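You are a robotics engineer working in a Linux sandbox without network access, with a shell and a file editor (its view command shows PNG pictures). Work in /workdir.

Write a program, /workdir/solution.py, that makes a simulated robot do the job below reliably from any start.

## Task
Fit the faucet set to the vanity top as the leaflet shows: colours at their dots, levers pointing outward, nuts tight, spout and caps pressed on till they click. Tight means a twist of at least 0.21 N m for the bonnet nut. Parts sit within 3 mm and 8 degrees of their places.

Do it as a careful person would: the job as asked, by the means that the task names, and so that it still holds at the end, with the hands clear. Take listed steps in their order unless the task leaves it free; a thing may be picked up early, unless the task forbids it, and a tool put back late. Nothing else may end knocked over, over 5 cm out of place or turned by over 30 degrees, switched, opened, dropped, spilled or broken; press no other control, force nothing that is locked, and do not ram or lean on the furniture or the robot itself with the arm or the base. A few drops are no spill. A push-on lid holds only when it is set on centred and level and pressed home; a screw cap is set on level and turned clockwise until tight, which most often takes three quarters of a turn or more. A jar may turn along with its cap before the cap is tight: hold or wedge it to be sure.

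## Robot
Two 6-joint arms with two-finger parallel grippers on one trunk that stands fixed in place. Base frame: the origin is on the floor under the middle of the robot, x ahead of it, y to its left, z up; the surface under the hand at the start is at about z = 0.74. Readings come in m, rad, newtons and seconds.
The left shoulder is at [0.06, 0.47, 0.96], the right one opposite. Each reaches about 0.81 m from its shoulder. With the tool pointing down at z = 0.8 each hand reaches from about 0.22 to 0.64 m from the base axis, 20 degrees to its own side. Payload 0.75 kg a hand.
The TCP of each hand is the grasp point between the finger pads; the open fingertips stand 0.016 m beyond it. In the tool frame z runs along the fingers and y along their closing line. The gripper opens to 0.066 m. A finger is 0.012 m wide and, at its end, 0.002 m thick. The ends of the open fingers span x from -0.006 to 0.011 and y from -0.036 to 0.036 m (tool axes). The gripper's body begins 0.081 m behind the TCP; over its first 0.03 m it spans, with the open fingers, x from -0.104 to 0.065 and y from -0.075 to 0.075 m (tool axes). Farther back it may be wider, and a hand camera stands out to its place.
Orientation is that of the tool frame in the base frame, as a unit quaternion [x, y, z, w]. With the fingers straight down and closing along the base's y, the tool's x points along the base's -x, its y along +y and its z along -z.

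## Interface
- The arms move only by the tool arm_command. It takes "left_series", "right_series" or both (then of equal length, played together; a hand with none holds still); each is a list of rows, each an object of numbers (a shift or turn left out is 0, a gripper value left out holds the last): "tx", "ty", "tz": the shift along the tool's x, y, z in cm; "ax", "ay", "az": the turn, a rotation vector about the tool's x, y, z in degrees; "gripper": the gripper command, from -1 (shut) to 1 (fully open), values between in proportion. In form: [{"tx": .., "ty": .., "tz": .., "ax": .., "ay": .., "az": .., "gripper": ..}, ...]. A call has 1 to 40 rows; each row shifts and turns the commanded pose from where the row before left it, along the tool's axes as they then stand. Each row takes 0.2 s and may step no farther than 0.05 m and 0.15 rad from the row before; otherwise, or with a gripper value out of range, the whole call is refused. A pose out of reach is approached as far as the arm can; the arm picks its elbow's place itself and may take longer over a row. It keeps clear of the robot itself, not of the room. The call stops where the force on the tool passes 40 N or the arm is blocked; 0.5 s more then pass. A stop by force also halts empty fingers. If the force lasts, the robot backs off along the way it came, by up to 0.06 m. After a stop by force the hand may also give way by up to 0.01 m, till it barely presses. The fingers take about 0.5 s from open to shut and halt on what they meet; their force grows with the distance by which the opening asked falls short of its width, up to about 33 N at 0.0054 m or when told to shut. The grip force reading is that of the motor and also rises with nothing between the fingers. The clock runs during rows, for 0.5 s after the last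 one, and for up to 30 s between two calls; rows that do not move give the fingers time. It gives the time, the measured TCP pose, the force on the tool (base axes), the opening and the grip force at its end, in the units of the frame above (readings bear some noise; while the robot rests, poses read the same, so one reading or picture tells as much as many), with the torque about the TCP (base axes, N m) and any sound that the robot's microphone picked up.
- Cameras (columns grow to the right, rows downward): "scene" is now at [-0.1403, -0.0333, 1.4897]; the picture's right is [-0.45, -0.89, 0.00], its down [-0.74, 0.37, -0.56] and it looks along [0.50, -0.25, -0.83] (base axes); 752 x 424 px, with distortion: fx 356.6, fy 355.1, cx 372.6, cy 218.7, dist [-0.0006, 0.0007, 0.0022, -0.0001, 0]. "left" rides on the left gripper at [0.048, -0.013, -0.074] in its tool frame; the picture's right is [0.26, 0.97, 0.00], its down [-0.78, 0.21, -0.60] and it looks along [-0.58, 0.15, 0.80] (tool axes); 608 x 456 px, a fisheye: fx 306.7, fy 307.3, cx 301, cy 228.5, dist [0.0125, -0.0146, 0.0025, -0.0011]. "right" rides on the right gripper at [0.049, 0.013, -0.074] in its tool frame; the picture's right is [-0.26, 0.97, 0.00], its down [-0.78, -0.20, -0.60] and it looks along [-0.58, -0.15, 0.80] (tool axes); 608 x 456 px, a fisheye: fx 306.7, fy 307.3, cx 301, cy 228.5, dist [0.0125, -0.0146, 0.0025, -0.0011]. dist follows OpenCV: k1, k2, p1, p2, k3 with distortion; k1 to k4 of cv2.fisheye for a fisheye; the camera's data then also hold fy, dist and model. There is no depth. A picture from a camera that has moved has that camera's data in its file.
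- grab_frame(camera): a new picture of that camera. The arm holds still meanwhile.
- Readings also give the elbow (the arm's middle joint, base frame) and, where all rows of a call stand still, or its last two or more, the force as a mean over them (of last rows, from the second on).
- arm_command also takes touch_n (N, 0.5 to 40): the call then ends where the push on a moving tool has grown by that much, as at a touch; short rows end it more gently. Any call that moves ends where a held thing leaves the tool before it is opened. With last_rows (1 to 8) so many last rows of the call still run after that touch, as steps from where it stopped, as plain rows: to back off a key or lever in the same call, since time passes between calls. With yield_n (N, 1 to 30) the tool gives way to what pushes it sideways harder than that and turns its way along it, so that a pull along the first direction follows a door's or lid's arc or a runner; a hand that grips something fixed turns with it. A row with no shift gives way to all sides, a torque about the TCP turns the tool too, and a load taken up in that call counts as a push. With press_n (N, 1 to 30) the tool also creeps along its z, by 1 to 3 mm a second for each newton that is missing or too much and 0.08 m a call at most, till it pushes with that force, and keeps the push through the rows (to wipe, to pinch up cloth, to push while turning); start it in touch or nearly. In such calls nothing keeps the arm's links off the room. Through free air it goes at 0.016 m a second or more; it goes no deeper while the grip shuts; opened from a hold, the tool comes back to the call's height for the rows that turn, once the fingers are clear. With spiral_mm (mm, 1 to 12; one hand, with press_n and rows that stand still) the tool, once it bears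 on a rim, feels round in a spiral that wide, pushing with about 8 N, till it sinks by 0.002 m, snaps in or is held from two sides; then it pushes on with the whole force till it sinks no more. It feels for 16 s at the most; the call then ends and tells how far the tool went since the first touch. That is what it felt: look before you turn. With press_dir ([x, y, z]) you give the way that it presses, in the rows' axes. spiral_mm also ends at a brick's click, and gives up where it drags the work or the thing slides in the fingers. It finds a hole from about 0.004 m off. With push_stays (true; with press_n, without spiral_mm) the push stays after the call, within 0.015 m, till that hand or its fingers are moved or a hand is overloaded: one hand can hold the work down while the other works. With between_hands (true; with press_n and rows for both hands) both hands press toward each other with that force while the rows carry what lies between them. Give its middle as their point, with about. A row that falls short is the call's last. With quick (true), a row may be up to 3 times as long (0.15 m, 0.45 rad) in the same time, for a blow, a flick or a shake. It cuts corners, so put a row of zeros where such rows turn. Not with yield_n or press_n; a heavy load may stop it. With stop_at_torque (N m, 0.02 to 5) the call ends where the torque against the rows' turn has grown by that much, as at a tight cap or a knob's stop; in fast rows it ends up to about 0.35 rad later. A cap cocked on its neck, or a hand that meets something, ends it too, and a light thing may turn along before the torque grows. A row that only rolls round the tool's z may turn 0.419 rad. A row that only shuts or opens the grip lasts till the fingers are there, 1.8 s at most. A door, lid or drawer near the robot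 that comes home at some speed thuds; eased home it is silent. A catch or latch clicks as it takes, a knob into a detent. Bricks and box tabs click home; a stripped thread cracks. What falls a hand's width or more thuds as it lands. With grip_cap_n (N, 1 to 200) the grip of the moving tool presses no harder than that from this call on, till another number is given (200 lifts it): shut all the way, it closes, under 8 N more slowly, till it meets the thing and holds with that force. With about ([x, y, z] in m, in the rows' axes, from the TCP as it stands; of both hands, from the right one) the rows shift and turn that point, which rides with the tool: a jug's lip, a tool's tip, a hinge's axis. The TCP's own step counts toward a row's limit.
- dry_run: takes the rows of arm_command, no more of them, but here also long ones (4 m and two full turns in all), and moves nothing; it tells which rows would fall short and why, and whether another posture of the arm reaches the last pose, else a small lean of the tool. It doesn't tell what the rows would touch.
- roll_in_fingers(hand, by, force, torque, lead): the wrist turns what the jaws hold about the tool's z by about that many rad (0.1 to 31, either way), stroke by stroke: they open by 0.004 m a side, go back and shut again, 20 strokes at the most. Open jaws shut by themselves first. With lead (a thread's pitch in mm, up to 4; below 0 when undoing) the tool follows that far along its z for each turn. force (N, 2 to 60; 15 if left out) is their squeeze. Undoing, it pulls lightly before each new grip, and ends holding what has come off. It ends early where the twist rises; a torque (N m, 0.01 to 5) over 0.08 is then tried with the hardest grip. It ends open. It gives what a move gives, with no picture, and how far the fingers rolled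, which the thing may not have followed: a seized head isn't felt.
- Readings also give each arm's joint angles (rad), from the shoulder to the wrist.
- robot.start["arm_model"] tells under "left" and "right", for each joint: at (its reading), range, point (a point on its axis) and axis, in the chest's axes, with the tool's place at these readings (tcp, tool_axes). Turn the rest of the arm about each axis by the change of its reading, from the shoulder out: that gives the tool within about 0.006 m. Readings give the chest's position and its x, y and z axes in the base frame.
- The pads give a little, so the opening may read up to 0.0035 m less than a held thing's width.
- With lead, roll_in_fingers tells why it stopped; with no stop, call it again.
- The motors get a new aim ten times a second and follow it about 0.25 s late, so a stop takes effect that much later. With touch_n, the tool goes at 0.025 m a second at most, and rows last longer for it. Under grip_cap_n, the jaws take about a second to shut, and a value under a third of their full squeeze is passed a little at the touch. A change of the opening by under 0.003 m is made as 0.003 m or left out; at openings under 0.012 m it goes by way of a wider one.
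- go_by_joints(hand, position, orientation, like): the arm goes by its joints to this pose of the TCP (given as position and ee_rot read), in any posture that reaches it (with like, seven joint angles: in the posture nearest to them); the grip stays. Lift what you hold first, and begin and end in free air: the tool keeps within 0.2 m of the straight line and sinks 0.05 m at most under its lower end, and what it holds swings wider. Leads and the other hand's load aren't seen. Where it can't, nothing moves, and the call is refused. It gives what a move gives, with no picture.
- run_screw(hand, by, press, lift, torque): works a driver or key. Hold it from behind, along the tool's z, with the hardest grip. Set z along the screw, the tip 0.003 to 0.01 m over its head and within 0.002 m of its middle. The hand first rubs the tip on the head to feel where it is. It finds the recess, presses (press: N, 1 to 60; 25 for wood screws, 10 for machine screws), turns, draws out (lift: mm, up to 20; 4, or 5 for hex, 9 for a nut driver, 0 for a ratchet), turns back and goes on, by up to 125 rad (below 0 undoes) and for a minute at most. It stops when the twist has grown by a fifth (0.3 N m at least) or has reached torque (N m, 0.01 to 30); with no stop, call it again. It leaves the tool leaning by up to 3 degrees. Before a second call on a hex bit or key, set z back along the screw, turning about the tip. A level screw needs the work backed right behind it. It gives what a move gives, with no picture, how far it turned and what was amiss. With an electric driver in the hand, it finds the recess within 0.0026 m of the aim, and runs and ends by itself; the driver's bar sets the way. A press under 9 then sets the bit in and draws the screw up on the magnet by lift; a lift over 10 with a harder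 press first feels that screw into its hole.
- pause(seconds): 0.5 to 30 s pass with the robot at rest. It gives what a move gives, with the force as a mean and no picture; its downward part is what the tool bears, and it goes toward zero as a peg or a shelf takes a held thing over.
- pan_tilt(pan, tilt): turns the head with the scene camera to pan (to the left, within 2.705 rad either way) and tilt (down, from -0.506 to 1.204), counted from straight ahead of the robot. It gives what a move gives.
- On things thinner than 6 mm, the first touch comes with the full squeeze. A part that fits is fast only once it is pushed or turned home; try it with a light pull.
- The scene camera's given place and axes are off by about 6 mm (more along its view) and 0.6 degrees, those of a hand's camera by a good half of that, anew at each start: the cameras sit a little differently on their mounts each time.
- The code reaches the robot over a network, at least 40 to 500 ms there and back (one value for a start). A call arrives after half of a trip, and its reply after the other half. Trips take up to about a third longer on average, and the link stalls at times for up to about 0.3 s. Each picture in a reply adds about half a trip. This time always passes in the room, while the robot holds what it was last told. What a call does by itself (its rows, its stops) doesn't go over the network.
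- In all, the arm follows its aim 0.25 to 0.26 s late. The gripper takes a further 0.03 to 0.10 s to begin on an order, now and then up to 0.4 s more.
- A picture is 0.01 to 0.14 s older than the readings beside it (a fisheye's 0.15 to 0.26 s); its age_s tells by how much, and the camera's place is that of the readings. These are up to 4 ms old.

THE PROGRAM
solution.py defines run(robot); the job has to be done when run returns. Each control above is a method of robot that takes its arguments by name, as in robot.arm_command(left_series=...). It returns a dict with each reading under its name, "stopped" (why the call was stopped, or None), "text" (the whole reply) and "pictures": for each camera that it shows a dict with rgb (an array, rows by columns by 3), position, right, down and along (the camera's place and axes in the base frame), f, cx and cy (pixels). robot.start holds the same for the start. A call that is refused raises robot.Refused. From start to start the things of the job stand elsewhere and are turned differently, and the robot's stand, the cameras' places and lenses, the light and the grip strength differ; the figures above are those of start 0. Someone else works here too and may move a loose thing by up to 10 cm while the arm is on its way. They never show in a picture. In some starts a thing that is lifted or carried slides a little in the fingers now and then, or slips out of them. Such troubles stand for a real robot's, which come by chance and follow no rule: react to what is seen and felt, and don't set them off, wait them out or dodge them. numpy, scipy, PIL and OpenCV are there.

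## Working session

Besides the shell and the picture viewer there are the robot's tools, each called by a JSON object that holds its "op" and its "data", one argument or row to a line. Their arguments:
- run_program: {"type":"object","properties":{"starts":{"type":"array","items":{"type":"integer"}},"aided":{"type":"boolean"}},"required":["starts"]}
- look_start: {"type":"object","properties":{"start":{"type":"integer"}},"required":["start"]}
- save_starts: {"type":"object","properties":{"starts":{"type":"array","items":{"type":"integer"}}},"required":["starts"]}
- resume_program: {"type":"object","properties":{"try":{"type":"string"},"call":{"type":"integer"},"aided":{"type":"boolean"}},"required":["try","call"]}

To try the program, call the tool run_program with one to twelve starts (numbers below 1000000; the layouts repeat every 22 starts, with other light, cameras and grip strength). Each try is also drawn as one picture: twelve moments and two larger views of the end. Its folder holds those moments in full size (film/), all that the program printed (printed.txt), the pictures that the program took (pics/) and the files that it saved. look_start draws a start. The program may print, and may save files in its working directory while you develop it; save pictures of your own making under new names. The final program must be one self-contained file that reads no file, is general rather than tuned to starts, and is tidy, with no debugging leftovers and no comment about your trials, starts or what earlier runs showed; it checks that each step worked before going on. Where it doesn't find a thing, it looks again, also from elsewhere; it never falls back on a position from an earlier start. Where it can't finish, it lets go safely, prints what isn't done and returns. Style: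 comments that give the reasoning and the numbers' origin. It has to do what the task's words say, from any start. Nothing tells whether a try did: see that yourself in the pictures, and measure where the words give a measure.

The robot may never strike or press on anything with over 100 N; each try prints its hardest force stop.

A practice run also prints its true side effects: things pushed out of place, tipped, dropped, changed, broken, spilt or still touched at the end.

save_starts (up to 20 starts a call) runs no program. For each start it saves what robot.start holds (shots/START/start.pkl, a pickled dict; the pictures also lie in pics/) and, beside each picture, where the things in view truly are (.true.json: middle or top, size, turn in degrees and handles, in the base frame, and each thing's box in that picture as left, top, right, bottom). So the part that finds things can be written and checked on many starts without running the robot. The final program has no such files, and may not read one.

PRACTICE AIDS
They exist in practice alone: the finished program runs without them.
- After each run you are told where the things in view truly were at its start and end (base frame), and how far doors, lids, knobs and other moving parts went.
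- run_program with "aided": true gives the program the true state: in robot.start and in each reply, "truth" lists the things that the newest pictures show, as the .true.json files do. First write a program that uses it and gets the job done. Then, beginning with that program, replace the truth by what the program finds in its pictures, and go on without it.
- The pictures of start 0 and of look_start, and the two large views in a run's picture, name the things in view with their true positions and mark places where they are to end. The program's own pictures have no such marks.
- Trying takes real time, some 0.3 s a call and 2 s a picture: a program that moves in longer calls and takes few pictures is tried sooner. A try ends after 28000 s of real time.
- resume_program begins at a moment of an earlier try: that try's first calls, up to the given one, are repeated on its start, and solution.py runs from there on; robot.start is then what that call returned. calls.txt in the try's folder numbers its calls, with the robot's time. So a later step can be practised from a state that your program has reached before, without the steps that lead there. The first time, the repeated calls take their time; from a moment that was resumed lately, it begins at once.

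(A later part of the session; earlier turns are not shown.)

```bash
cd /workdir; cat dev/h1.py; cat dev/full.py; cat dev/tr.py; ls runs/030_start52 | head -30; python3 dev/h1.py 030_start52 1 2>&1 | grep -v "^ *vanity\|sight" | cut -c1-260 | tail -40
```

```text
exec(open('/workdir/dev/full.py').read())
import time
r=rec.Replay(sys.argv[1]);TR['r']=r;os.chdir('/tmp')
TR["go"]=len(sys.argv)>2;job=Job(r);job.survey();print(len(job.scene.parts),time.process_time(),r.n)
for p in job.scene.parts: print(p.kind.name,f0(p.pose.p*1000),end='; ')
exec(open('/workdir/dev/lib.py').read());exec(open('/workdir/dev/tr.py').read())
def done(job,part,end):
    print(TR['r'].n,'  done',part.kind.name,'|',truth_near(end.p,.03))
    save_state(job,'done_%d.pkl'%TR['r'].n)
def sits(job,part,off,skew): print(TR['r'].n,'  sits',f1(off*1000),f1(skew/DEG))
HOOK.update(down=lambda *a:0,done=done,sits=sits)
def work(job,todo):
    bad=[]
    for step in todo:
        if any(norm(step[1]-b)<.001 for b in bad): continue
        try: job.fit(*step)
        except Trouble as e:
            trace('GIVEUP',e);bad.append(step[1]);job.astray=None
            for a in job.arms:
                if a.load: job.scene.parts.remove(a.load);a.load=None
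                if a.pose.p[2]<1.02: a.relax();a.open(a.opening+.02);a.follow(ascent(a,a.q,1.03));a.open();a.look()
            if len(bad)>1: break
def run(robot):
    robot,st=begin(robot)
    try:
        job=Job(robot);job.survey();TR['go']=1;print(len(job.scene.parts),'parts',job.scene.vanity.pose.p);save_state(job,'done_%d.pkl'%robot.n)
        work(job,steps(job.scene.red_side))
        job.clear_hands()
    except Exception: trace('fail');traceback.print_exc(limit=-3,file=sys.stdout)
import rec,time,traceback
TR={'ims':[],'n':0,'low':[]}
def f1(v): return '('+' '.join('%.1f'%x for x in np.ravel(v))+')'
def f0(v): return '('+' '.join('%.0f'%x for x in np.ravel(v))+')'
def keep(view,items,label):
    os.makedirs('tr',exist_ok=True);TR['n']+=1
    try: cv2.imwrite('tr/%04d_%s.png'%(TR['r'].n,label.split()[0]),crop(view,items,250,label='            '+label,pad=1.6))
    except Exception: pass
RUNS=('lower','turn','wiggle','press')
def trace(w,*a):
    n=TR['r'].n
    if w=='FAIL':
        if isinstance(a[0],ValueError): traceback.print_exc(limit=-3,file=sys.stdout)
        TR['fails']=TR.get('fails',0)+1+3*('nowhere' in str(a[0]) or 'not found' in str(a[0]))
        if TR['fails']>TR.get('maxfail',7): raise RuntimeError('too many: '+str(a[0]))
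    if w=='hunt' and not TR.get('go') or w in('sight','vanity') and not TR.get('go') or w=='ease' and a[1][2]<-.001: return
    if w=='lower': TR['low'].append((-a[1]*1000,a[0].push()));return
    if TR['low']:
        L=TR['low'];TR['low']=[]
        print('\n' if TR.get('last') in RUNS else '',n,'  lower',len(L),'free %.1f'%L[0][1],'max %.1f'%max(norm(o[:2]) for o,p in L),*[f1(o)+'%.0f'%p for o,p in L[-3:]]);TR['last']=None
    if w!=TR.get('last') and TR.get('last') in RUNS: print()
    if w in RUNS or w=='ease':
        if w!=TR.get('last'): print(n,' ',w,end=' ')
        print('%.0f:%.0f'%(norm(a[1][:2])*1000,a[0].torque[2]*100) if w=='turn' else f1(-a[1]*1000)+'%.0f'%a[0].push(),end=' ')
    elif w=='hunt': print(n,'  hunt',a[0].name,*['%.2f/%.2f%s'%(*r[:2],f0(np.r_[r[2].middle*1000,np.arccos(np.clip(r[2].pose.axis[2],-1,1))/DEG])) for r in a[1][:3]])
    elif w=='sight':
        v,t,m=a;print(n,'  sight',t.kind.name,'%.2f/%.2f'%(m.score,m.seen),f1((m.pose.p-t.pose.p)*1000));keep(v,[(Exposed(t.kind.shape,t.sunk),m.pose)],'see %.2f'%m.score)
    elif w=='vanity':
        v,t,m=a;print(n,'  vanity %.2f/%.2f'%(m.score,m.seen),f1(((m.pose@t.pose.inv)(v.hand.p)-v.hand.p)*1000))
    elif w=='hand':
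        v,t,m=a;h=v.arm.held;pickle.dump(dict(n=n,kind=t.kind.name,mount=(v.arm.mount.p,v.arm.mount.R),held=(h.p,h.R),hand=(v.hand.p,v.hand.R),opening=v.opening,pad=v.arm.grip.pad,side=v.arm.side),open('hand.pkl','ab'));g=v.hand.inv@(m.pose or v.hand@h);c=v.arm.grip.point
        print(n,'  hand %.2f/%.2f'%(m.score,m.seen),f1(g(c)*1000),'d',f1((g(c)-h(c))*1000),'rot',f1(turn_of(g.R@h.R.T)/DEG),'w%.1f'%(v.opening*1000));keep(v,[(t.kind.shape,v.hand@g)],'hand %.2f'%m.score)
    elif w=='shut': print(n,' ',w,'%.1f of %.1f'%(a[0].opening*1000,a[1].width*1000),a[0].reply[a[0].side+'_grip_force'])
    elif w=='plan':
        p,c=a[:2];print(n,'PLAN',p.kind.name,f0(p.pose.p*1000),'cost',f1(a[2:]),'t%.0f'%time.process_time(),end=' ')
        print(*((c.arm.side,'g%g tilt %.0f/%.0f'%(c.grip.cost,np.arctan2(-c.grasp.R[2,0],-c.grasp.R[2,2])/DEG,np.arcsin(c.grasp.R[2,1])/DEG),'q',f1(c.arm.chain.joints(p.pose@c.grasp)),f1(c.arm.chain.joints(c.end@c.grasp)),'to',f0(c.end.p*1000)) if c.arm else ()))
    elif w in HOOK: HOOK[w](*a)
    else: print(n,' ',w,*[f1(x) if isinstance(x,(np.ndarray,float)) else x for x in a])
    TR['last']=w
HOOK={}
def said(arm): return ' / '.join(l for l in arm.reply['text'].split('\n') if not l.startswith(('left_','right_','chest','head','clock','right joints','left joints')))
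def begin(robot):
    cv2.setNumThreads(1);TR['r']=rec.Rec(robot);sys.stdout=open('out.txt','w',buffering=1);return TR['r'],int(os.getcwd().split('start')[-1].split('_')[0])
def resume(robot,path):
    job=load_state(path,robot)
    for a in job.arms: a.read(robot.start)
    TR['go']=1
    return job
def truth_near(p,r=.06):
    return '; '.join('%s %s t%s y%s'%(t['name'].split()[-1],f0(np.array(t['centre'])*1000),t['tilt'],t['yaw']) for t in TR['r'].last.get('truth',[]) if 'centre' in t and norm(np.array(t['centre'][:2])-p[:2])<r)
def views_of(run,state,ns=None):
    job=load_state(f'/workdir/runs/{run}/{state}.pkl');L=rec.load(run);V={}
    for n in ns or range(int(state.split('_')[1])+1):
        if L[n][0]=='grab_frame':
            a=getattr(job,L[n][1]['camera']);pic=rec.decode(L[n][2])['pictures'][a.side];r=[l[2] for l in L[:n+1] if a.side+'_gripper_width' in l[2]][-1]
            V[n]=HandView(a,pic,a.nominal.joints(camera_of(pic)@a.read_mount.inv,np.delete(r[a.side+'_joint angles'],2)*a.signs),r[a.side+'_gripper_width']);V[n].raw=pic['rgb']
    return job,V
def state_after(run,n,before=False):
    S=sorted(int(f.split('_')[-1][:-4]) for f in glob.glob(f'/workdir/runs/{run}/done_*.pkl'))
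    return 'done_%d'%(max(s for s in S if s<=n) if before else next((s for s in S if s>=n),S[-1]))
def observations(name):
    for o in pickle.load(open(f'/tmp/obs_{name}.pkl','rb')):
        v=View({**o['pic'],'rgb':cv2.imdecode(o['pic']['rgb'],1)},Pose(*o['cam']));v.clear=np.unpackbits(o['clear']).reshape(456,608);v.hand=Pose(*o['hand']);v.raw=cv2.imdecode(o['pic']['rgb'],1)
        yield o,v,Pose(*o['pose'])
calls.txt
done_140.pkl
done_198.pkl
done_352.pkl
done_509.pkl
done_550.pkl
done_648.pkl
done_691.pkl
done_729.pkl
done_768.pkl
done_98.pkl
film
film.png
hand.pkl
out.txt
pics
printed.txt
rec.pkl
solution.py
tr
43   vanity 0.98/0.03 (-0.2 -0.3 0.1)
43   hunt handle bell 0.48/0.23(564 -551 763 0) 0.54/0.18(564 -530 763 0) 0.55/0.15(351 -716 763 0)
45   vanity 0.74/0.68 (-0.2 -0.2 0.5)
47   vanity 0.65/0.70 (0.3 -0.2 0.2)
49   vanity 0.70/0.81 (-0.3 0.3 0.3)
49   hunt handle bell 0.59/0.12(573 -509 763 0) 0.60/0.12(576 -455 763 0) 0.57/0.11(573 -413 763 0)
51   vanity 0.00/0.00 (0.0 -0.0 0.0)
53   vanity 0.00/0.00 (0.0 -0.0 -0.0)
55   vanity 0.00/0.00 (0.0 -0.0 -0.0)
55   hunt handle bell 0.53/0.22(597 -608 763 0) 0.55/0.18(372 -743 763 0) 0.55/0.15(366 -725 763 0)
57   vanity 0.97/0.02 (0.2 -0.9 0.3)
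59   vanity 0.00/0.00 (0.0 -0.0 0.0)
61   vanity 0.63/0.19 (-0.9 0.0 0.6)
61   hunt handle bell 0.57/0.12(576 -452 763 0) 0.70/0.09(318 -632 763 0) 0.57/0.09(579 -494 763 0)
63   vanity 0.66/0.37 (0.1 -0.5 0.6)
65   vanity 0.69/0.45 (0.4 -0.3 0.1)
67   vanity 0.62/0.33 (0.0 -0.2 0.3)
67   hunt handle bell 0.52/0.12(597 -308 763 0) 0.67/0.11(333 -629 763 0) 0.53/0.12(582 -434 763 0)
69   vanity 0.69/0.29 (-0.1 0.5 -0.2)
71   vanity 0.63/0.32 (-0.3 -0.1 -0.3)
73   vanity 0.98/0.02 (-0.3 -0.3 0.2)
73   hunt handle bell 0.58/0.23(243 13 763 0) 0.60/0.21(261 19 763 0) 0.53/0.15(399 52 763 0)
75   vanity 0.00/0.00 (-0.0 -0.0 -0.0)
77   vanity 0.00/0.00 (0.0 -0.0 -0.0)
79   vanity 0.00/0.00 (-0.0 -0.0 -0.0)
79   hunt handle bell 0.54/0.22(594 -563 763 0) 0.56/0.17(627 -593 763 0) 0.59/0.16(642 -608 763 0)
81   vanity 0.86/0.12 (0.0 -0.1 0.0)
83   vanity 0.75/0.08 (-0.9 -0.2 0.2)
85   vanity 0.99/0.02 (-0.1 -0.1 -0.1)
85   hunt handle bell 0.53/0.16(312 76 763 0) 0.56/0.15(450 55 763 0) 0.57/0.14(573 -230 763 0)
88   vanity 0.00/0.00 (-0.0 0.0 -0.0)
90   vanity 0.94/0.09 (0.2 -0.1 0.1)
92   vanity 0.64/0.78 (-0.1 -0.1 -0.3)
92   hunt handle bell 0.65/0.26(261 61 763 0) 0.58/0.25(246 49 763 0) 0.61/0.12(390 109 763 0)
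94   vanity 0.00/0.00 (0.0 0.0 0.0)
96   vanity 0.00/0.00 (0.0 0.0 0.0)
98   vanity 0.00/0.00 (0.0 0.0 0.0)
98   hunt handle bell 0.68/0.35(270 64 763 0) 0.57/0.18(285 79 763 0) 0.54/0.10(420 127 763 0)
18 62.617115461 98
peg board (494 -646 740); lever (431 -596 758); lever (505 -565 757); spout (555 -687 758); drilled block (555 20 740); red cartridge (550 -41 745); lift pin (556 20 746); blue cartridge (563 79 746); red cap (208 -633 740); blue cap (447 42 740); bonnet nut (
```

```bash
cd /workdir; python3 dev/h1.py 030_start52 1 2>&1 | grep "hunt" | cut -c1-260 | head -12; grep -i "ring\|bell" runs/030_start52/printed.txt | head; sed -n 1,213p src/d_shapes.py
```

```text
37   hunt peg board 0.92/0.93(492 -638 749 0) 0.44/0.45(513 -515 749 0) 0.51/0.30(456 -572 749 0)
37   hunt drilled block 0.68/0.96(552 19 754 0) 0.21/0.15(495 -8 754 0)
37   hunt red cap 0.80/0.68(210 -635 747 0)
37   hunt blue cap 0.92/0.61(450 46 747 0)
37   hunt bonnet nut 0.91/0.82(366 31 749 0) 0.85/0.77(336 -566 749 0) 0.28/0.24(609 97 749 0)
37   hunt base ring 0.89/0.75(306 -53 744 0) 0.85/0.72(267 112 744 0) 0.67/0.39(222 -542 744 0)
37   hunt handle bell 0.89/0.62(294 -671 763 0) 0.66/0.40(249 31 763 0) 0.60/0.17(372 -746 763 0)
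37   hunt drain stopper 0.91/0.68(348 -743 762 0) 0.83/0.22(597 -206 762 0) 0.83/0.17(594 -236 762 0)
37   hunt seal sleeve 0.87/0.91(249 34 748 0) 0.29/0.17(639 16 748 0) 0.40/0.10(732 -617 748 0)
43   hunt handle bell 0.48/0.23(564 -551 763 0) 0.54/0.18(564 -530 763 0) 0.55/0.15(351 -716 763 0)
49   hunt handle bell 0.59/0.12(573 -509 763 0) 0.60/0.12(576 -455 763 0) 0.57/0.11(573 -413 763 0)
55   hunt handle bell 0.53/0.22(597 -608 763 0) 0.55/0.18(372 -743 763 0) 0.55/0.15(366 -725 763 0)
# ---------------------------------------------------------------- the things of the job

TABLE = 0.74
DECK = TABLE + 85 * MM
TIGHT = 0.21   # N m

# Places on the vanity top. Its frame has the origin at the foot of the spout's shank,
# x toward the back and y to the left.
SHANK = ORIGIN
VALVES = np.array([(0, 101.6, 0), (0, -101.6, 0)]) * MM
DOTS = np.array([(-11, 152.3, 0), (-11, -152.3, 0)]) * MM
GUIDE = np.array([39, 0, 0]) * MM
DRAIN = np.array([-118.5, 0, -50]) * MM
CORNERS = np.array([(51.8, 210.4, -2.5), (-228, 210.4, -2.5), (-228, -210.4, -2.5), (51.8, -210.4, -2.5)]) * MM


def box(xs, ys, zs):
    return np.array(list(itertools.product(xs, ys, zs))) * MM


def oblong(length, width, height):
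    return box((length / 2, -length / 2), (width / 2, -width / 2), [height])[[0, 2, 3, 1]]


def disc(radius, count):
    return circle(radius * MM, 0, np.arange(count) * 2 * np.pi / count)


def stub(bore, radius, height):
    return Lathe((bore, 0), (17.5, 0), (17.5, 2), (radius, 2), (radius, height), (bore, height))


DECK_MARKS = [(Slab(CORNERS), SHANK), (Wire(disc(8, 16)), DOTS[0]), (Wire(disc(8, 16)), DOTS[1])]
VANITY = Group(*DECK_MARKS, (Wire(disc(27, 36), disc(15.6, 24)), DRAIN), (stub(4.7, 7.75, 44), SHANK),
               (stub(8.8, 12, 28), VALVES[0]), (stub(8.8, 12, 28), VALVES[1]),
               (Lathe((5.5, 0), (6.7, 0), (6.7, 30), (5.5, 30)), GUIDE))

# The four rims round the basin: each one's top, and the foot of its sloping wall.
RIMS = [np.r_[box(*top, [0]), box(*foot, [-50])] for top, foot in (
    (((-50, 52), (-210, 210)), ([-76], (-210, 210))), (((-228, -207), (-210, 210)), ([-177], (-210, 210))),
    (((-228, 52), (133, 210)), ((-228, 52), [108])), (((-228, 52), (-210, -133)), ((-228, 52), [-108])))]
BASIN = box((-207, -50), (-133, 133), [-50])
# The leaflet is an A3 sheet that leans back on a prop. The robot's stand, with the arms' feet on it,
# overhangs the table.
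SHEET = np.array([(-66, 208, 2), (66, 208, 268), (66, -208, 268), (-66, -208, 2)]) * MM
LEAFLET = np.r_[box((-85, 100), (-220, 220), [0]), box((50, 80), (-220, 220), [280])]
STAND = [box((-300, 178), (-625, 625), (740, 860))] + [box((-20, 150), (y - 70, y + 70), [895]) for y in (470, -470)]

# Classes of colour. Odd is whatever differs from the ground round it.
CLOTH, BLACK, GREY, WHITE, WOOD, BRASS, RED, BLUE, ODD = (1 << bit for bit in range(9))


def band(radius, height):
    return disc(radius, 12)[0] + Z * height * MM


OVER = (1e-6, 0, 1)   # upside down


class Kind:
    """A sort of part. Its origin is on its axis, at its foot. The looks are pairs of colours and
    of the points on and beside it that have them. It falls with one of some directions down.
    Where glints pass for edges, a fit is begun from several headings (degrees)."""

    def __init__(self, name, shape, looks=(), falls=(), round_=True, holds=(), headings=(0,)):
        self.name, self.shape, self.falls, self.round, self.holds = name, shape, falls, round_, holds
        self.restarts = [Pose(R=turn(Z * angle * DEG)) for angle in headings]
        self.looks = [*looks] + [(kind.looks[-1][0], seat(kind.looks[-1][1])) for kind, seat, _ in holds]
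        self.points = shape.hull()
        self.top = self.points[:, 2].max()
        self.middle = (self.points.min(0) + self.points.max(0)) / 2

    def resting(self, down, yaw):
        """Its pose on level ground, with its middle over the origin."""
        R = turn(Z * yaw) @ swing(unit(down), -Z)
        return Pose(-np.r_[R[:2] @ self.middle, (self.points @ R[2]).min()], R)

    def postures(self, downs, step):
        return [self.resting(down, yaw * DEG) for down in downs
                for yaw in range(0, 1 if self.round and norm(down[:2]) < 0.1 else 360, step)]


# The sections are measured in close-ups of the parts.
CARTRIDGE_SHAPE = Lathe((0, 0), (8.2, 0), (8.2, 7), (8.2, 22.8), (10.5, 22.8), (10.5, 26.2), (6.5, 26.2),
                        (6.5, 31.7), (6.5, 44), (4.45, 45.3), (4.45, 71.1), (3.2, 73), (0, 73))
CAP_SHAPE = Lathe((4.8, 0), (9.05, 0), (9.05, 10.5), (7.15, 13.5), (0, 13.5), (0, 9), (4.8, 9))
CARTRIDGES = [Kind(f'{name} cartridge', CARTRIDGE_SHAPE, [(colour, band(3, 38))], [(1, 0, 0.12), (1, 0, -0.1)])
              for name, colour in (('red', RED), ('blue', BLUE))]
CAPS = [Kind(f'{name} cap', CAP_SHAPE, [(colour, band(4, 9)), (CLOTH, band(20, 0))], [X, OVER])
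        for name, colour in (('red', RED), ('blue', BLUE))]
NUT = Kind('bonnet nut', Lathe((12.5, 0), (16.1, 0), (16.1, 17.6), (7, 17.9), (7, 16), (12.5, 16)),
           [(BRASS, band(11, 15)), (CLOTH, band(28, 0))], [X, OVER])
RING = Kind('base ring', Lathe((18.3, 0), (26.55, 0), (26.55, 7.4), (18.3, 7.4)),
            [(BLACK, band(22.5, 6)), (CLOTH, band(8, 0)), (CLOTH, band(36, 0))])
SLEEVE = Kind('seal sleeve', Lathe((8.8, 0), (12.1, 0), (12.1, 17), (8.8, 17)),
              [(WHITE, band(10.5, 15)), (CLOTH, band(24, 0))], [X])
BELL = Kind('handle bell', Lathe((22, 0), (25.6, 0), (25.6, 8.9), (23.7, 11), (21.6, 16), (20.2, 28), (17.6, 35),
                                 (13.6, 40), (11.9, 44), (11.9, 46), (6.9, 46), (6.9, 41), (17, 28)),
            [(GREY | WHITE, band(9.5, 45)), (BLACK | CLOTH, band(2, 45)), (CLOTH, band(38, 0))],
            [(1, 0, 0.29), OVER])
STOPPER = Kind('drain stopper', Lathe((0, 0), (15, 0), (15, 19.5), (6.8, 19.5), (6.8, 30.4), (17.5, 30.4),
                                      (17.5, 33.7), (19.2, 33.7), (19.2, 41.5), (16.6, 44.9), (0, 44.9)),
               [(GREY | WHITE, band(13, 45)), (GREY | WHITE, band(2, 45)), (CLOTH, band(38, 0))],
               [(1, 0, -0.12), OVER])
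PIN = Kind('lift pin', Lathe((0, 0), (2.5, 0), (2.5, 73.9), (6.5, 73.9), (6.5, 86), (4.5, 88), (0, 88)),
           [(GREY | WHITE, band(2, 81))], [(1, 0, -0.055)])
LEVER = Kind('lever', Group((Lathe((4.85, 0), (11.85, 0), (11.85, 14.3), (11.15, 15.8), (4.85, 15.8)), ORIGIN),
                            (Tube((12, 9.4, 5.5, 7), (30, 10.5, 5.1, 6), (50, 11, 4.6, 6.6), (68, 8.3, 4.7, 7.2)), ORIGIN),
                            (Wire(circle(7 * MM, 7.9 * MM, np.linspace(-1.2, 1.2, 14))), X * 66.8 * MM)),
             [(GREY | WHITE, band(8, 15)), (GREY | WHITE, box(range(20, 70, 5), [0], [12]))],
             [(0.085, 1, 0), (0.085, -1, 0), OVER], round_=False, headings=range(-8, 9, 2))
SPOUT = Kind('spout', Group((Lathe((0, 0), (25.5, 0), (25.5, 7), (21.7, 11), (19.6, 16), (17.3, 35), (14.6, 60),
                                   (14.1, 83), (9, 90), (4, 93), (0, 93.5)), ORIGIN),
                            (Tube((0, 83, 14.1, 14.1), (8, 107.5, 13.5, 13.5), (27.5, 122.2, 13, 13),
                                  (51.6, 125.3, 12.6, 12.6), (74.3, 116.5, 12.1, 12.1), (88.5, 96.2, 11.9, 11.9)),
                             ORIGIN)),
             [(GREY | WHITE, box(range(25, 70, 5), [0], [126]))], [(0.04, 1, 0.11), (0.04, -1, 0.11)], round_=False)
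# The holders: which parts come on them, where, and how deep their holes or high their pegs are.
BLOCK = Kind('drilled block', Slab(oblong(180, 60, 28)), [(WOOD, box(range(-80, 81, 20), (-22, 22), [27]))],
             round_=False, holds=[(kind, Pose((x * MM, 0, 5.7 * MM)), 22 * MM)
                                  for kind, x in ((CARTRIDGES[0], -60), (PIN, 0), (CARTRIDGES[1], 60))])
BOARD = Kind('peg board', Slab(oblong(190, 140, 17.5)), [(WOOD, box(range(-84, 85, 21), (-60, 0, 60), [18]))],
             round_=False, holds=[(LEVER, Pose(np.array([-70, y, 18]) * MM), 20 * MM) for y in (-40, 40)]
             + [(SPOUT, Pose(np.array([60, 40, 18]) * MM, turn(-Z * np.pi / 2)), 40 * MM)])
INVENTORY = {BOARD: 1, BLOCK: 1, CAPS[0]: 1, CAPS[1]: 1, NUT: 2, RING: 3, BELL: 2, STOPPER: 1, SLEEVE: 1}

OPEN = 66 * MM
HARDEST = 200   # the grip cap that leaves the full squeeze


class Grip:
    """How a round stretch of a part is gripped: at what height and width (mm), with what squeeze
    (N), how far beyond and before the TCP (mm), and at which angles of the hand to the part (degrees).
    A rough grip only serves to set the part down elsewhere."""

    def __init__(self, height, width, force, depth, before=4, cost=0.0, rough=False, aside=0.0, axis=Z, play=16,
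                 yaws=(0,), tilts=range(-48, 49, 8), leans=(0,)):
        self.point, self.axis, self.width, self.force = np.array([aside, 0, height]) * MM, axis, width * MM, force
        self.pad, self.gape = np.array([before, 0, depth]) * MM, min((width + play) * MM, OPEN)
        self.cost, self.rough = cost, rough
        self.angles = np.array(list(itertools.product(yaws, tilts, leans))) * DEG

    def grasp(self, *angles):
        """The hand's pose in the frame of the part."""
        R = hand_axes(*angles)
        return Pose(self.point - R @ self.pad, R)

    def grasps(self, kind):
        """All grasps in which the part keeps short of the hand's body."""
        grasps = (self.grasp(*angles) for angles in self.angles)
        return [grasp for grasp in grasps if grasp.inv(kind.points)[:, 2].min() > -62 * MM]


def both(*angles):
    return [*angles] + [-angle for angle in angles]


def makeshifts(width, force, upper, lower):
    """Grips with the very tips: near the top of a part that lies or is hemmed in, and near the
    foot of one that is upside down."""
    return [Grip(upper, width, force, 13.5, cost=1.5),
            Grip(upper, width, force, 12.5, cost=4, rough=True, play=10, tilts=(0, *both(20, 35, 45), 55),
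                 leans=(0, *both(8, 16))),
            Grip(lower, width, force, 13, cost=4, rough=True, tilts=both(124, 135, 146))]


def astride(height, width, force, depth=14.5, **more):
    """Grips that serve to lay a fallen part elsewhere: wide and askew, or narrow."""
    more.update(cost=4, rough=True, tilts=both(*range(30, 151, 15)))
    return [Grip(height, width, force, depth, leans=(0, *both(25)), **more),
            Grip(height, width, force, depth, play=8, **more)]


# The squeeze is no harder than the weight asks for: hard fingers flick away what slips from
# them. Ring and sleeve are rubber and have to stay round. The spout hangs from its neck.
NUT_GRIP = Grip(10, 32.2, 10, 9)
STEEP = (-56, -48, 48, 56, 64, 70)   # to stand up what lies
HANDLE = dict(aside=26, axis=X, yaws=(0, 180), tilts=(-16, 0, 16))
GRIPS = {**dict.fromkeys(CARTRIDGES, [Grip(41, 13, 14, 10.5), Grip(58, 8.8, 20, 9, cost=1),
                                      Grip(58, 8.8, 25, 14, cost=3, tilts=STEEP), *astride(15, 16.4, 16)]),
         NUT: [NUT_GRIP, *makeshifts(32.2, 10, 12, 8)],
         RING: [Grip(5.2, 52.8, 4.5, 13, tilts=(0,)),   # tilted fingers take it with their low corners
                Grip(5.2, 52.8, 4.5, 13.5, before=-1, tilts=range(-40, 0, 8)),
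                Grip(5.2, 52.8, 4.5, 13.5, before=8, tilts=range(8, 49, 8)),
                Grip(5.2, 8.2, 10, 13, cost=4, rough=True, aside=22.4, yaws=both(90), play=10, leans=(0, -12, 12))],
         SLEEVE: [Grip(11, 24.2, 6, 12), *makeshifts(24.2, 6, 11, 6)],
         BELL: [Grip(22, 42.5, 14, 10), *makeshifts(42.5, 14, 24, 22)[:2], makeshifts(51, 14, 5, 5)[2]],
         LEVER: [Grip(9, 23.6, 20, 11, yaws=(0, 180)), Grip(9, 23.6, 20, 11, cost=0.5, yaws=both(15, 30, 150, 165)),
                 Grip(10.3, 12, 25, 12, play=11, leans=both(20, 28), **HANDLE),
                 Grip(10.3, 12, 25, 14, cost=4, rough=True, play=8, leans=both(45, 90, 135), **HANDLE),
                 makeshifts(23.6, 20, 9, 7)[2]],
         **dict.fromkeys(CAPS, [Grip(8, 18, 8, 12), *makeshifts(18, 8, 8, 5)]),
         STOPPER: [Grip(38, 38, 12, 12), *makeshifts(38, 12, 38, 38)[:2], makeshifts(30, 14, 10, 10)[2]],
         PIN: [Grip(80, 13, 12, 9), Grip(80, 13, 12, 13.5, cost=3, play=10, tilts=STEEP), *astride(80, 13, 12)],
         SPOUT: [Grip(108, 27, HARDEST, 2, aside=8, yaws=(0, 180)),
                 Grip(72, 28.5, HARDEST, 9, cost=4, yaws=both(90), tilts=both(32, 40, 48, 56)),
                 *astride(66, 28.7, HARDEST, 9, yaws=both(90, 65, 115))]}
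# The pin can't stand by itself, so it changes hands; the left one then holds it by its rod.
PASSING = [Grip(height, 4.9, 12, 8, cost=(height - 40) / 8, tilts=STEEP) for height in (40, 48)]


class Fit:
    """Heights (mm) of a part's foot over its place: when it is home, when it is only set on,
    when the close fit begins, and when it is clear of all that stands there."""

    def __init__(self, *heights):
        self.home, self.rest, self.gate, self.clear = np.array(heights) * MM


FITS = {**dict.fromkeys(CARTRIDGES, Fit(5.5, 5.5, 28, 28)), NUT: Fit(19, 24, 35, 79), RING: Fit(0, 0, 3, 79),
        SLEEVE: Fit(4.5, 4.5, 44, 44), BELL: Fit(8, 8, 10, 79), LEVER: Fit(54, 54, 79, 79),
        **dict.fromkeys(CAPS, Fit(70.3, 71.5, 79, 79)), STOPPER: Fit(-27.5, -27.5, 0, 0), PIN: Fit(0, 0, 30, 30),
        SPOUT: Fit(7, 12, 44, 44)}
```

```bash
cd /workdir; cat src/c_vision.py; cat dev/lib.py
```

```text
# ---------------------------------------------------------------- outlines

def circle(radius, height, angles):
    """Points and tangents of a level circle round the z axis."""
    c, s = np.cos(angles), np.sin(angles)
    return np.c_[radius * c, radius * s, height + 0 * c], np.c_[-s, c, 0 * c]


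def joined(outlines):
    return tuple(np.concatenate(column) for column in zip(*outlines))


class Lathe:
    """A solid of revolution, given by its section: (radius, height) in mm, anticlockwise.
    A point within a straight side stands for the edge of a painted band."""
    CELL = 0.2 * MM

    def __init__(self, *section):
        self.section = np.array(section, float) * MM
        self.radius, self.top = self.section.max(0)
        self.bottom = self.section[:, 1].min()
        self.sides = np.roll(self.section, -1, 0) - self.section
        self.normals = unit(self.sides[:, ::-1] * [1, -1])
        cells = np.round((self.section - [0, self.bottom]) / self.CELL).astype(np.int32) + [0, 2]
        solid = np.zeros(cells.max(0)[::-1] + 3, np.uint8)
        cv2.fillPoly(solid, [cells.astype(np.int32)], 1)
        self.solid = cv2.erode(solid, np.ones((3, 3), np.uint8)).astype(bool)

    def hides(self, points, eye):
        """Which points are behind this solid, seen from the eye."""
        size = np.hypot(self.radius, (self.top - self.bottom) / 2) + MM
        hidden = norm(np.cross(Z * (self.top + self.bottom) / 2 - eye, unit(points - eye))) < size
        steps = np.r_[0.6:12:0.8, 12:130:1.8] * MM
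        along = points[hidden, None] + unit(eye - points[hidden])[:, None] * steps[:, None]
        rows = np.clip((along[..., 2] - self.bottom) / self.CELL + 2.5, 0, len(self.solid) - 1)
        columns = np.minimum(norm(along[..., :2]) / self.CELL + 0.5, self.solid.shape[1] - 1)
        hidden[hidden] = self.solid[rows.astype(int), columns.astype(int)].any(1)
        return hidden

    def outline(self, eye, spacing):
        """Points and tangents of the rims and flanks that show as edges from the eye."""
        away, bearing = max(norm(eye[:2]), 1e-6), heading(eye)
        pieces = []
        for i, (r, h) in enumerate(self.section):
            before, after = self.normals[i - 1], self.normals[i]
            if r > 0:
                angles = np.linspace(0, 2 * np.pi, max(10, int(6.3 * r / spacing)), endpoint=False)
                sight = np.c_[away * np.cos(angles) - r, np.full(len(angles), eye[2] - h)]
                front, back = sight @ before > 0, sight @ after > 0
                # A bend of under 40 degrees shows only where it is the silhouette.
                shown = front != back if np.cos(40 * DEG) < before @ after < 1 - 1e-9 else front | back
                pieces.append(circle(r, h, angles[shown] + bearing))
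            if abs(after[0]) > 0.05 and r + self.sides[i, 0] / 2 > 0:
                grazing = (r - after[1] * (eye[2] - h) / after[0]) / away
                for angle in np.arccos(grazing) * np.array([1, -1]) if abs(grazing) < 1 else ():
                    plane = np.array([[np.cos(angle + bearing), np.sin(angle + bearing), 0], Z])
                    start, side = self.section[i] @ plane, self.sides[i] @ plane
                    count = round(norm(np.cross(side, unit(eye - start))) / spacing)
                    shares = (np.arange(count)[:, None] + 0.5) / max(count, 1)
                    pieces.append((start + shares * side, np.tile(unit(side), (count, 1))))
        points, tangents = joined(pieces)
        shown = ~self.hides(points, eye)
        return points[shown], tangents[shown]

    def hull(self):
        angles = np.arange(16) * np.pi / 8
        return np.concatenate([circle(r, h, angles)[0] for r, h in self.section])


class Wire:
    """Fixed edges: points with their tangents."""

    def __init__(self, *pieces):
        self.points, self.tangents = joined(pieces)

    def outline(self, eye, spacing):
        return self.points, self.tangents

    def hull(self):
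        return self.points


def line(a, b, count):
    return np.linspace(a, b, count), np.tile(unit(np.subtract(b, a)), (count, 1))


class Slab:
    """A flat top with rounded edges, which show sharply only on the sides away from the eye."""

    def __init__(self, corners):
        self.sides = list(zip(corners, np.roll(corners, -1, 0)))

    def hull(self):
        return np.array([corner * [1, 1, level] for corner, _ in self.sides for level in (0, 1)])

    def covers(self, points):
        return np.all([np.cross(b - a, points - a)[:, 2] > 0 for a, b in self.sides], 0)

    def hides(self, points, eye):
        shares = np.maximum(self.sides[0][0][2] - points[:, 2:], 0) / (eye[2] - points[:, 2:])
        return self.covers(points + shares * (eye - points)) & ~self.covers(points)

    def outline(self, eye, spacing):
        return joined(line(0.95 * a + 0.05 * b, 0.05 * a + 0.95 * b, 20)
                      for a, b in self.sides if np.cross(unit(b - a), eye - a)[2] > 0.01)


class Tube:
    """An oval bar that is bent in the xz plane, given by points of its middle line:
    (x, z, half its thickness, half its width) in mm."""

    def __init__(self, *knots):
        knots = np.array(knots, float) * MM
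        way = np.r_[0, np.cumsum(norm(np.diff(knots[:, :2], axis=0)))]
        x, z, thick, wide = CubicSpline(way, knots)(np.arange(0, way[-1], 0.15 * MM)).T
        self.middle, self.radii = np.c_[x, 0 * x, z], np.c_[thick, wide, thick]

    def hides(self, points, eye):
        rays, middle = unit(points - eye), self.middle[::20] - eye
        along = rays @ middle.T
        inside = (self.radii[::20].min(1) - 0.5 * MM) ** 2 - (norm(middle) ** 2 - along ** 2)
        return ((inside > 0) & (along - np.sqrt(abs(inside)) < norm(points - eye)[:, None])).any(1)

    def outline(self, eye, spacing):
        along = unit(np.gradient(self.middle, axis=0))
        across = np.cross(along, eye - self.middle)
        # The nearer the eye, the farther toward it the rays graze the bar.
        sine = np.minimum(norm(self.radii * unit(across)) / norm(across), 1)[:, None]
        pieces = []
        for side in (1, -1):
            normals = side * np.sqrt(1 - sine ** 2) * unit(across) + sine * unit(np.cross(across, along))
            flank = self.middle + self.radii * unit(self.radii * normals)
            # Where a bend is seen end-on, a short stretch of it makes a long stretch of outline.
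            way = np.cumsum(norm(np.gradient(unit(flank - eye), axis=0))) * norm(eye)
            chosen = np.unique(way // (1.5 * spacing), return_index=True)[1]
            chosen = chosen[(sine[chosen, 0] < 1) & ~self.hides(flank[chosen], eye)]
            pieces.append((flank[chosen], unit(np.cross(normals, eye - flank))[chosen]))
        return joined(pieces)

    def hull(self):
        stations = np.linspace(0, len(self.middle) - 1, 10).astype(int)
        return np.concatenate([self.middle[stations] + way * self.radii[stations] for way in (*EYE, *-EYE)])


class Group:
    """Shapes, each with its offset; the solids among them hide the rest."""

    def __init__(self, *members):
        self.members = [(shape, np.array(offset, float)) for shape, offset in members]

    def outline(self, eye, spacing):
        pieces = []
        for index, (shape, offset) in enumerate(self.members):
            points, tangents = shape.outline(eye - offset, spacing)
            points = points + offset
            for other, (solid, place) in enumerate(self.members):
                if other != index and hasattr(solid, 'hides'):
                    shown = ~solid.hides(points - place, eye - place)
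                    points, tangents = points[shown], tangents[shown]
            pieces.append((points, tangents))
        return joined(pieces)

    def hides(self, points, eye):
        return np.any([solid.hides(points - place, eye - place)
                       for solid, place in self.members if hasattr(solid, 'hides')], 0)

    def hull(self):
        return np.concatenate([shape.hull() + offset for shape, offset in self.members])


class Exposed:
    """What shows of a shape that is sunk in up to some height and stands among other solids,
    which are given with their poses in its frame."""

    def __init__(self, shape, height, solids=()):
        self.shape, self.height, self.solids = shape, height, solids

    def outline(self, eye, spacing):
        points, tangents = self.shape.outline(eye, spacing)
        shown = points[:, 2] > self.height
        for solid, pose in self.solids:
            shown[shown] = ~solid.hides(pose.inv(points[shown]), pose.inv(eye))
        return points[shown], tangents[shown]


# ---------------------------------------------------------------- pictures

class Match:
    """A shape laid over a picture: its pose, the share of its outline that lies on edges,
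    the share that is in view, and the information (inverse covariance) on its twist."""

    def __init__(self, pose, score=0.0, seen=0.0, information=np.zeros((6, 6))):
        self.pose, self.score, self.seen, self.information = pose, score, seen, information


class View:
    """A picture of a hand's fisheye, with the pose of the camera."""

    def __init__(self, picture, camera=None):
        self.camera = camera
        self.focal = np.array([picture['f'], picture['fy']])
        self.centre = np.array([picture['cx'], picture['cy']])
        self.angles = np.linspace(0, 1.5, 400)
        self.radii = self.angles * np.polyval(np.r_[picture['dist'][::-1], 1], self.angles ** 2)
        # Blur mixes light, not grey values, so edges lie true in the squared picture.
        light = cv2.GaussianBlur(picture['rgb'].astype(np.float32) ** 2, (0, 0), 0.7)
        self.rgb = np.sqrt(light).astype(np.uint8)
        # Brightness and two colour differences; colour counts more, as shadows don't change it.
        mixed = light @ np.float32([[1 / 3, 1 / 3, 1 / 3], [0.8, 0, -0.8], [-0.5, 1, -0.5]]).T
        grey = np.sqrt(cv2.GaussianBlur(mixed[..., 0], (0, 0), 5) + 100)[..., None]
        # The slopes are in 32nds of a grey value per pixel. Dark patches have less grain, so theirs count more.
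        gain = 0.5 / grey / np.minimum(grey / 100, 1) ** 0.4
        self.slopes = [np.int16(cv2.Scharr(mixed, -1, *order) * gain) for order in ((1, 0), (0, 1))]
        self.grain = max(18, float(np.percentile(norm(self.slopes[0][20:200:2, 100:500:2]), 40)))
        self.clear = np.zeros(self.rgb.shape[:2], np.uint8)
        cv2.circle(self.clear, tuple(self.centre.astype(int)), 332, 1, -1)   # the lens's image circle
        self.clear[:3] = self.clear[-3:] = self.clear[:, :3] = self.clear[:, -3:] = 0

    @property
    def pose(self):
        return self.camera

    def project(self, points):
        local = self.pose.inv(points)
        angle = np.arctan2(norm(local[..., :2]), local[..., 2])
        radius = np.interp(angle, self.angles, self.radii)
        return self.centre + self.focal * unit(local[..., :2]) * radius[..., None]

    def rays(self, pixels):
        flat = (np.asarray(pixels, float) - self.centre) / self.focal
        angle = np.interp(norm(flat), self.radii, self.angles)[..., None]
        return np.concatenate([unit(flat) * np.sin(angle), np.cos(angle)], -1) @ self.pose.R.T

    def on_level(self, pixels, height):
        rays = self.rays(pixels)
        return self.pose.p + rays * (height - self.pose.p[2]) / np.minimum(rays[..., 2:], -1e-3)

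    @staticmethod
    def sample(image, pixels, how=cv2.INTER_LINEAR):
        flat = np.asarray(pixels, np.float32).reshape(-1, 2)
        count = len(flat)
        flat = np.resize(flat, (count // 1000 + 1, 1000, 2))   # remap takes no very long rows
        values = cv2.remap(image, flat, None, how).reshape(-1, *image.shape[2:])
        return values[:count].reshape(*pixels.shape[:-1], *image.shape[2:])

    def shows(self, pixels):
        return self.sample(self.clear, pixels, cv2.INTER_NEAREST) > 0

    def cover(self, points, margin=3):
        """Marks what lies behind the convex hull of these points as not seen."""
        hull = cv2.convexHull(np.round(self.project(points)).astype(np.int32))
        cv2.fillConvexPoly(self.clear, hull, 0)
        cv2.polylines(self.clear, [hull], True, 0, 2 * margin)

    def outline(self, shape, pose, pixels_apart=2.5):
        """The shape's edge points (in its own frame), their pixels and the normals there."""
        eye = pose.inv(self.pose.p)
        points, tangents = shape.outline(eye, pixels_apart * norm(eye) / self.focal[0])
        pixels = self.project(pose(points))
        along = unit(self.project(pose(points + 0.1 * MM * tangents)) - pixels)
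        return points, pixels, along[:, ::-1] * [1, -1]

    def contrast(self, pixels, normals):
        """How steeply the picture changes across an edge, less how it changes along it."""
        dx, dy = (self.sample(slope, pixels) for slope in self.slopes)
        nx, ny = normals[..., :1].astype(np.float32), normals[..., 1:].astype(np.float32)
        across = norm(dx * nx + dy * ny)
        return across, np.maximum(across - norm(dx * ny - dy * nx), 0)

    def edgeness(self, contrast):
        """From 0 for grain to 1 for a clear edge, so that no glint outweighs a whole rim."""
        return contrast ** 2 / (contrast ** 2 + (2.5 * self.grain) ** 2)

    def tally(self, shape, pose, shifts):
        """For each shift of the shape, how many points of its outline lie on edges, and out of how many."""
        points, _, normals = self.outline(shape, pose, 3.5)
        if not len(points):
            return np.zeros(len(shifts)), np.ones(len(shifts))
        every = max(1, len(points) // 120)
        pixels = self.project(pose(points[::every]) + shifts[:, None])
        shown = self.shows(pixels)
        edges = self.edgeness(self.contrast(pixels, normals[::every])[1]) * shown
        return edges.sum(1), shown.sum(1) + 0.2 * shown.shape[1] + 1

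    def slide(self, shape, pose, shifts):
        return pose.shifted(shifts[np.divide(*self.tally(shape, pose, shifts)).argmax()])

    def fit(self, shape, pose, doubt, prior=None, reaches=(3, 2, 1.5, 1.2)):
        """Pulls the outline onto the nearest edges. The doubt is the covariance of the twist
        from the prior pose; the reaches tell how many pixels each round searches."""
        prior, stiffness = prior or pose, np.linalg.inv(doubt)
        for reach in reaches:
            points, pixels, normals = self.outline(shape, pose)
            shown = self.shows(pixels)
            if shown.sum() < 8:
                return Match(pose)
            points, pixels, normals = points[shown], pixels[shown], normals[shown]
            steps = np.arange(-np.ceil(2 * reach), np.ceil(2 * reach) + 0.1, 0.5)
            across, contrast = self.contrast(pixels[:, None] + steps[:, None] * normals[:, None],
                                             normals[:, None])
            low, mid, high = across[:, :-4], across[:, 2:-2], across[:, 4:]
            peak = (mid >= across[:, 1:-3]) & (mid > across[:, 3:-1])
            offsets = steps[2:-2] + np.clip((high - low) / np.maximum(4 * mid - 2 * low - 2 * high, 1e-6),
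                                            -0.5, 0.5)
            strength = peak * self.edgeness(contrast[:, 2:-2])
            appeal = strength * np.sqrt(mid) * np.exp(-0.5 * (offsets / reach) ** 2)
            best = np.arange(len(points)), appeal.argmax(1)
            offsets, strength = offsets[best], strength[best]
            weights = strength / (1 + (2 * offsets / reach) ** 2)
            slopes = np.transpose([((self.project(pose.nudged(step)(points)) - pixels) * normals).sum(1)
                                   for step in np.eye(6) * 1e-5]) / 1e-5
            # Neighbouring edge points share their errors, so each counts as good to a pixel only.
            information = slopes.T @ (slopes * weights[:, None])
            pull = slopes.T @ (weights * offsets) + stiffness @ pose.twist_to(prior)
            twist = np.linalg.solve(information + stiffness, pull)
            pose = pose.nudged(twist)
        score = np.mean(strength * np.exp(-0.5 * (offsets - slopes @ twist) ** 2))
        return Match(pose, score, shown.mean(), information)

    def best_fit(self, shape, poses, doubt, prior):
        return max((self.fit(shape, pose, doubt, prior, (4, 3, 2, 1.5, 1.2)) for pose in poses), key=lambda m: m.score)


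def grid(reach, step, u=X, v=Y):
    """Shifts that fill a disc in the plane of u and v."""
    ticks = np.arange(-int(reach / step), int(reach / step) + 1) * step
    a, b = (m.ravel() for m in np.meshgrid(ticks, ticks))
    inside = np.hypot(a, b) <= reach
    return a[inside, None] * u + b[inside, None] * v


def spread(level, height, tilt=1e-5, yaw=1e-5, axes=EYE):
    """The covariance of a twist in the given axes, from its standard deviations."""
    root = np.diag([level, level, height, tilt, tilt, yaw]) @ block_diag(axes, axes)
    return root.T @ root
import glob,sys,pickle,os
sys.path.insert(0,'/workdir/dev')
for _f in sorted(glob.glob('/workdir/src/[a-z]_*.py')): exec(compile(open(_f).read(),_f,'exec'))
np.set_printoptions(precision=2,suppress=True,linewidth=200)
def crop(view,items,size=300,rgb=None,pad=1.25,label='',box=None):
    """items: (shape,pose)"""
    O=[view.outline(s,p)[1] for s,p in items];A=np.concatenate(O)
    A=np.clip(A,0,[608,456]);c=(A.min(0)+A.max(0))/2;h=max((A.max(0)-A.min(0)).max()*pad/2,15)
    if box: c=np.array(box[:2],float);h=box[2]
    k=size/2/h
    M=np.array([[-k,0,size/2+k*c[0]],[0,-k,size/2+k*c[1]]])
    im=cv2.warpAffine((view.rgb if rgb is None else rgb).astype(np.uint8)[:,:,::-1],M,(size,size),flags=cv2.INTER_CUBIC)
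    for j,o in enumerate(O):
        for p,s in zip(o,view.shows(o)):
            q=M@[p[0],p[1],1];cv2.circle(im,(int(q[0]*8),int(q[1]*8)),6,[(0,255,0),(255,0,255),(0,255,255)][j%3] if s else (0,0,255),-1,cv2.LINE_AA,3)
    cv2.putText(im,label,(2,12),0,.4,(0,0,0),3);cv2.putText(im,label,(2,12),0,.4,(255,255,255))
    return im
def sheet(ims,cols=5,name='m1'):
    ims=list(ims)
    while len(ims)%cols: ims.append(ims[0]*0)
    cv2.imwrite(f'/workdir/pics/{name}.png',np.vstack([np.hstack(ims[i:i+cols]) for i in range(0,len(ims),cols)]))
def picpose(p): return Pose(p['position'],Rotation.from_matrix(np.c_[p['right'],p['down'],p['along']]).as_matrix())
from scipy.spatial import cKDTree
def measure(v,pix,nor,reach):
    steps=np.arange(-np.ceil(2*reach),np.ceil(2*reach)+.1,.25)
    a,c=v.contrast(pix[:,None]+steps[:,None]*nor[:,None],nor[:,None])
    lo,mid,hi=a[:,:-8],a[:,4:-4],a[:,8:];pk=(mid>=a[:,3:-5])&(mid>a[:,5:-3]);off=steps[4:-4]+np.clip((hi-lo)/np.maximum(4*mid-2*lo-2*hi,1e-6),-.5,.5)
    st=pk*v.edgeness(c[:,4:-4]);b=np.arange(len(pix)),(st*np.sqrt(mid)*np.exp(-.5*(off/reach)**2)).argmax(1)
    return off[b],st[b]/(1+(2*off[b]/reach)**2)
def multifit(make,par,obs,sig=1.5,reaches=(3,3,2,2,1.5,1.2,1.2),free=None,fixed=(),quiet=False):
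    """make(par)->shape ; obs: list of [view,pose]; free: per-view pose spread"""
    names=[k for k in par if k not in fixed];p0=dict(par);par=dict(par);pri=[o[1] for o in obs]
    for reach in reaches:
        base=make(par);pert=[make({**par,k:par[k]+.1}) for k in names];H=np.eye(len(names))/sig**2;g=np.array([p0[k]-par[k] for k in names])/sig**2;keep=[];rs=[]
        for o,pr in zip(obs,pri):
            v,pose=o;pt,pix,nor=v.outline(base,pose,2);s=v.shows(pix)
            if s.sum()<15: continue
            pt,pix,nor=pt[s],pix[s],nor[s];off,w=measure(v,pix,nor,reach);J=[]
            for sh in pert:
                p2,x2,n2=v.outline(sh,pose,2);d,i=cKDTree(p2).query(pt);c=(n2[i]*nor).sum(1)
                j=((x2[i]-pix)*unit(nor+n2[i]*np.sign(c)[:,None])).sum(1)/.1;lim=1.5*.307/norm(pose(pt)-v.pose.p)
                J.append(j*(np.abs(c)>.9)*(np.abs(j)<lim))
            J=np.array(J).T;rs.append(off[w>.3])
            if free is not None:
                K=np.transpose([((v.project(pose.nudged(st)(pt))-pix)*nor).sum(1) for st in np.eye(6)*1e-5])/1e-5;S=np.diag(free**-2.)
                A=np.linalg.inv(K.T@(K*w[:,None])+S);Bm=K.T@(J*w[:,None]);b=K.T@(w*off)+S@pose.twist_to(pr);H-=Bm.T@A@Bm;g-=Bm.T@A@b;keep.append((o,A,Bm,b))
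            H+=J.T@(J*w[:,None]);g+=J.T@(w*off)
        d=np.linalg.solve(H,g)
        for k,x in zip(names,d): par[k]+=x
        for o,A,Bm,b in keep: o[1]=o[1].nudged(A@(b-Bm@d))
    if not quiet: print(len(rs),'views, mad %.2f'%np.median(np.abs(np.concatenate(rs))),' '.join(f'{k}={par[k]:.2f}({s:.2f})' for k,s in zip(names,np.sqrt(np.diag(np.linalg.inv(H))))))
    return par
def trace(*a): pass
def _named():
    G=globals();N={k:v for k,v in G.items() if isinstance(v,type) and k[0].isupper()}
    N.update({k.name:k for k in [*GRIPS,BLOCK,BOARD]});return N
def save_state(job,path):
    ids={id(v):k for k,v in _named().items()};ids[id(job.robot)]='robot'
    class P(pickle.Pickler):
        def persistent_id(s,o): return ids.get(id(o))
    P(open(path,'wb')).dump(job)
def load_state(path,robot=None):
    N={**_named(),'robot':robot}
    class U(pickle.Unpickler):
        def persistent_load(s,k): return N[k]
    return U(open(path,'rb')).load()
```

```bash
cd /workdir; python3 dev/h1.py 030_start64 1 2>&1 | grep "hunt" | cut -c1-260 | head -10; cat dev/rec.py; ls runs | awk -F_ '{print $1}' | uniq -c | tr '\n' ' '; df -h /workdir | tail -1
```

```text
37   hunt peg board 0.92/0.94(506 -641 749 0) 0.59/0.47(497 -596 749 0) 0.47/0.38(548 -743 749 0)
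37   hunt drilled block 0.70/0.97(563 31 754 0)
37   hunt red cap 0.89/0.66(212 -671 747 0)
37   hunt blue cap 0.91/0.62(449 106 747 0)
37   hunt bonnet nut 0.92/0.88(356 -2 749 0) 0.70/0.76(212 -539 749 0) 0.29/0.33(623 106 749 0)
37   hunt base ring 0.92/0.82(353 67 744 0) 0.87/0.75(290 -563 744 0) 0.63/0.17(317 -533 744 0)
37   hunt handle bell 0.88/0.81(440 -35 763 0) 0.64/0.36(248 40 763 0) 0.61/0.12(590 -305 763 0)
37   hunt drain stopper 0.91/0.52(275 -671 762 0) 0.85/0.27(611 -131 762 0) 0.85/0.27(611 -200 762 0)
37   hunt seal sleeve 0.84/0.87(248 40 748 0) 0.49/0.26(488 -119 748 0) 0.41/0.14(731 -521 748 0)
43   hunt handle bell 0.56/0.15(269 -695 763 0) 0.64/0.13(272 -647 763 0) 0.56/0.13(299 -677 763 0)
import pickle,gzip,cv2,numpy as np
class Rec:
    """logs every call (pictures by reference to their order)"""
    def __init__(s,robot):
        s.r=robot;s.start=robot.start;s.Refused=robot.Refused;s.f=open('rec.pkl','wb');s.n=0;s.put('start',{},robot.start)
    def put(s,name,kw,rep):
        rep=dict(rep);rep['pictures']={k:{**p,'rgb':cv2.imencode('.png',p['rgb'],[cv2.IMWRITE_PNG_COMPRESSION,1])[1]} for k,p in rep.get('pictures',{}).items()}
        pickle.dump((name,kw,rep),s.f);s.f.flush()
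    def __getattr__(s,name):
        def call(**kw):
            rep=getattr(s.r,name)(**kw);s.n+=1;s.last=rep;s.put(name,kw,rep);return rep
        return call
def load(run):
    out=[]
    with open(f'/workdir/runs/{run}/rec.pkl','rb') as f:
        while True:
            try: out.append(pickle.load(f))
            except (EOFError,pickle.UnpicklingError): return out
def decode(rep):
    return {**rep,'pictures':{k:{**p,'rgb':cv2.imdecode(p['rgb'],1)} for k,p in rep['pictures'].items()}}
class Replay:
    """feeds a recorded run's replies back, in order"""
    class Refused(Exception): pass
    def __init__(s,run): s.L=load(run);s.start=decode(s.L[0][2]);s.n=0
    def __getattr__(s,name):
        def call(**kw):
            s.n+=1;n,k,r=s.L[s.n];assert n==name,(s.n,n,name);return decode(r)
        return call
      1 003       1 004       1 005       1 006       2 007       6 008       2 009       2 010       2 011       2 012       1 013       1 014       1 015       1 016       1 017       1 018       1 019       1 020       4 021       8 022       1 023       4 024       2 025       2 026       4 027       8 028      12 029      12 030 /dev/vda        252G  6.5G   75G   8% /
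```

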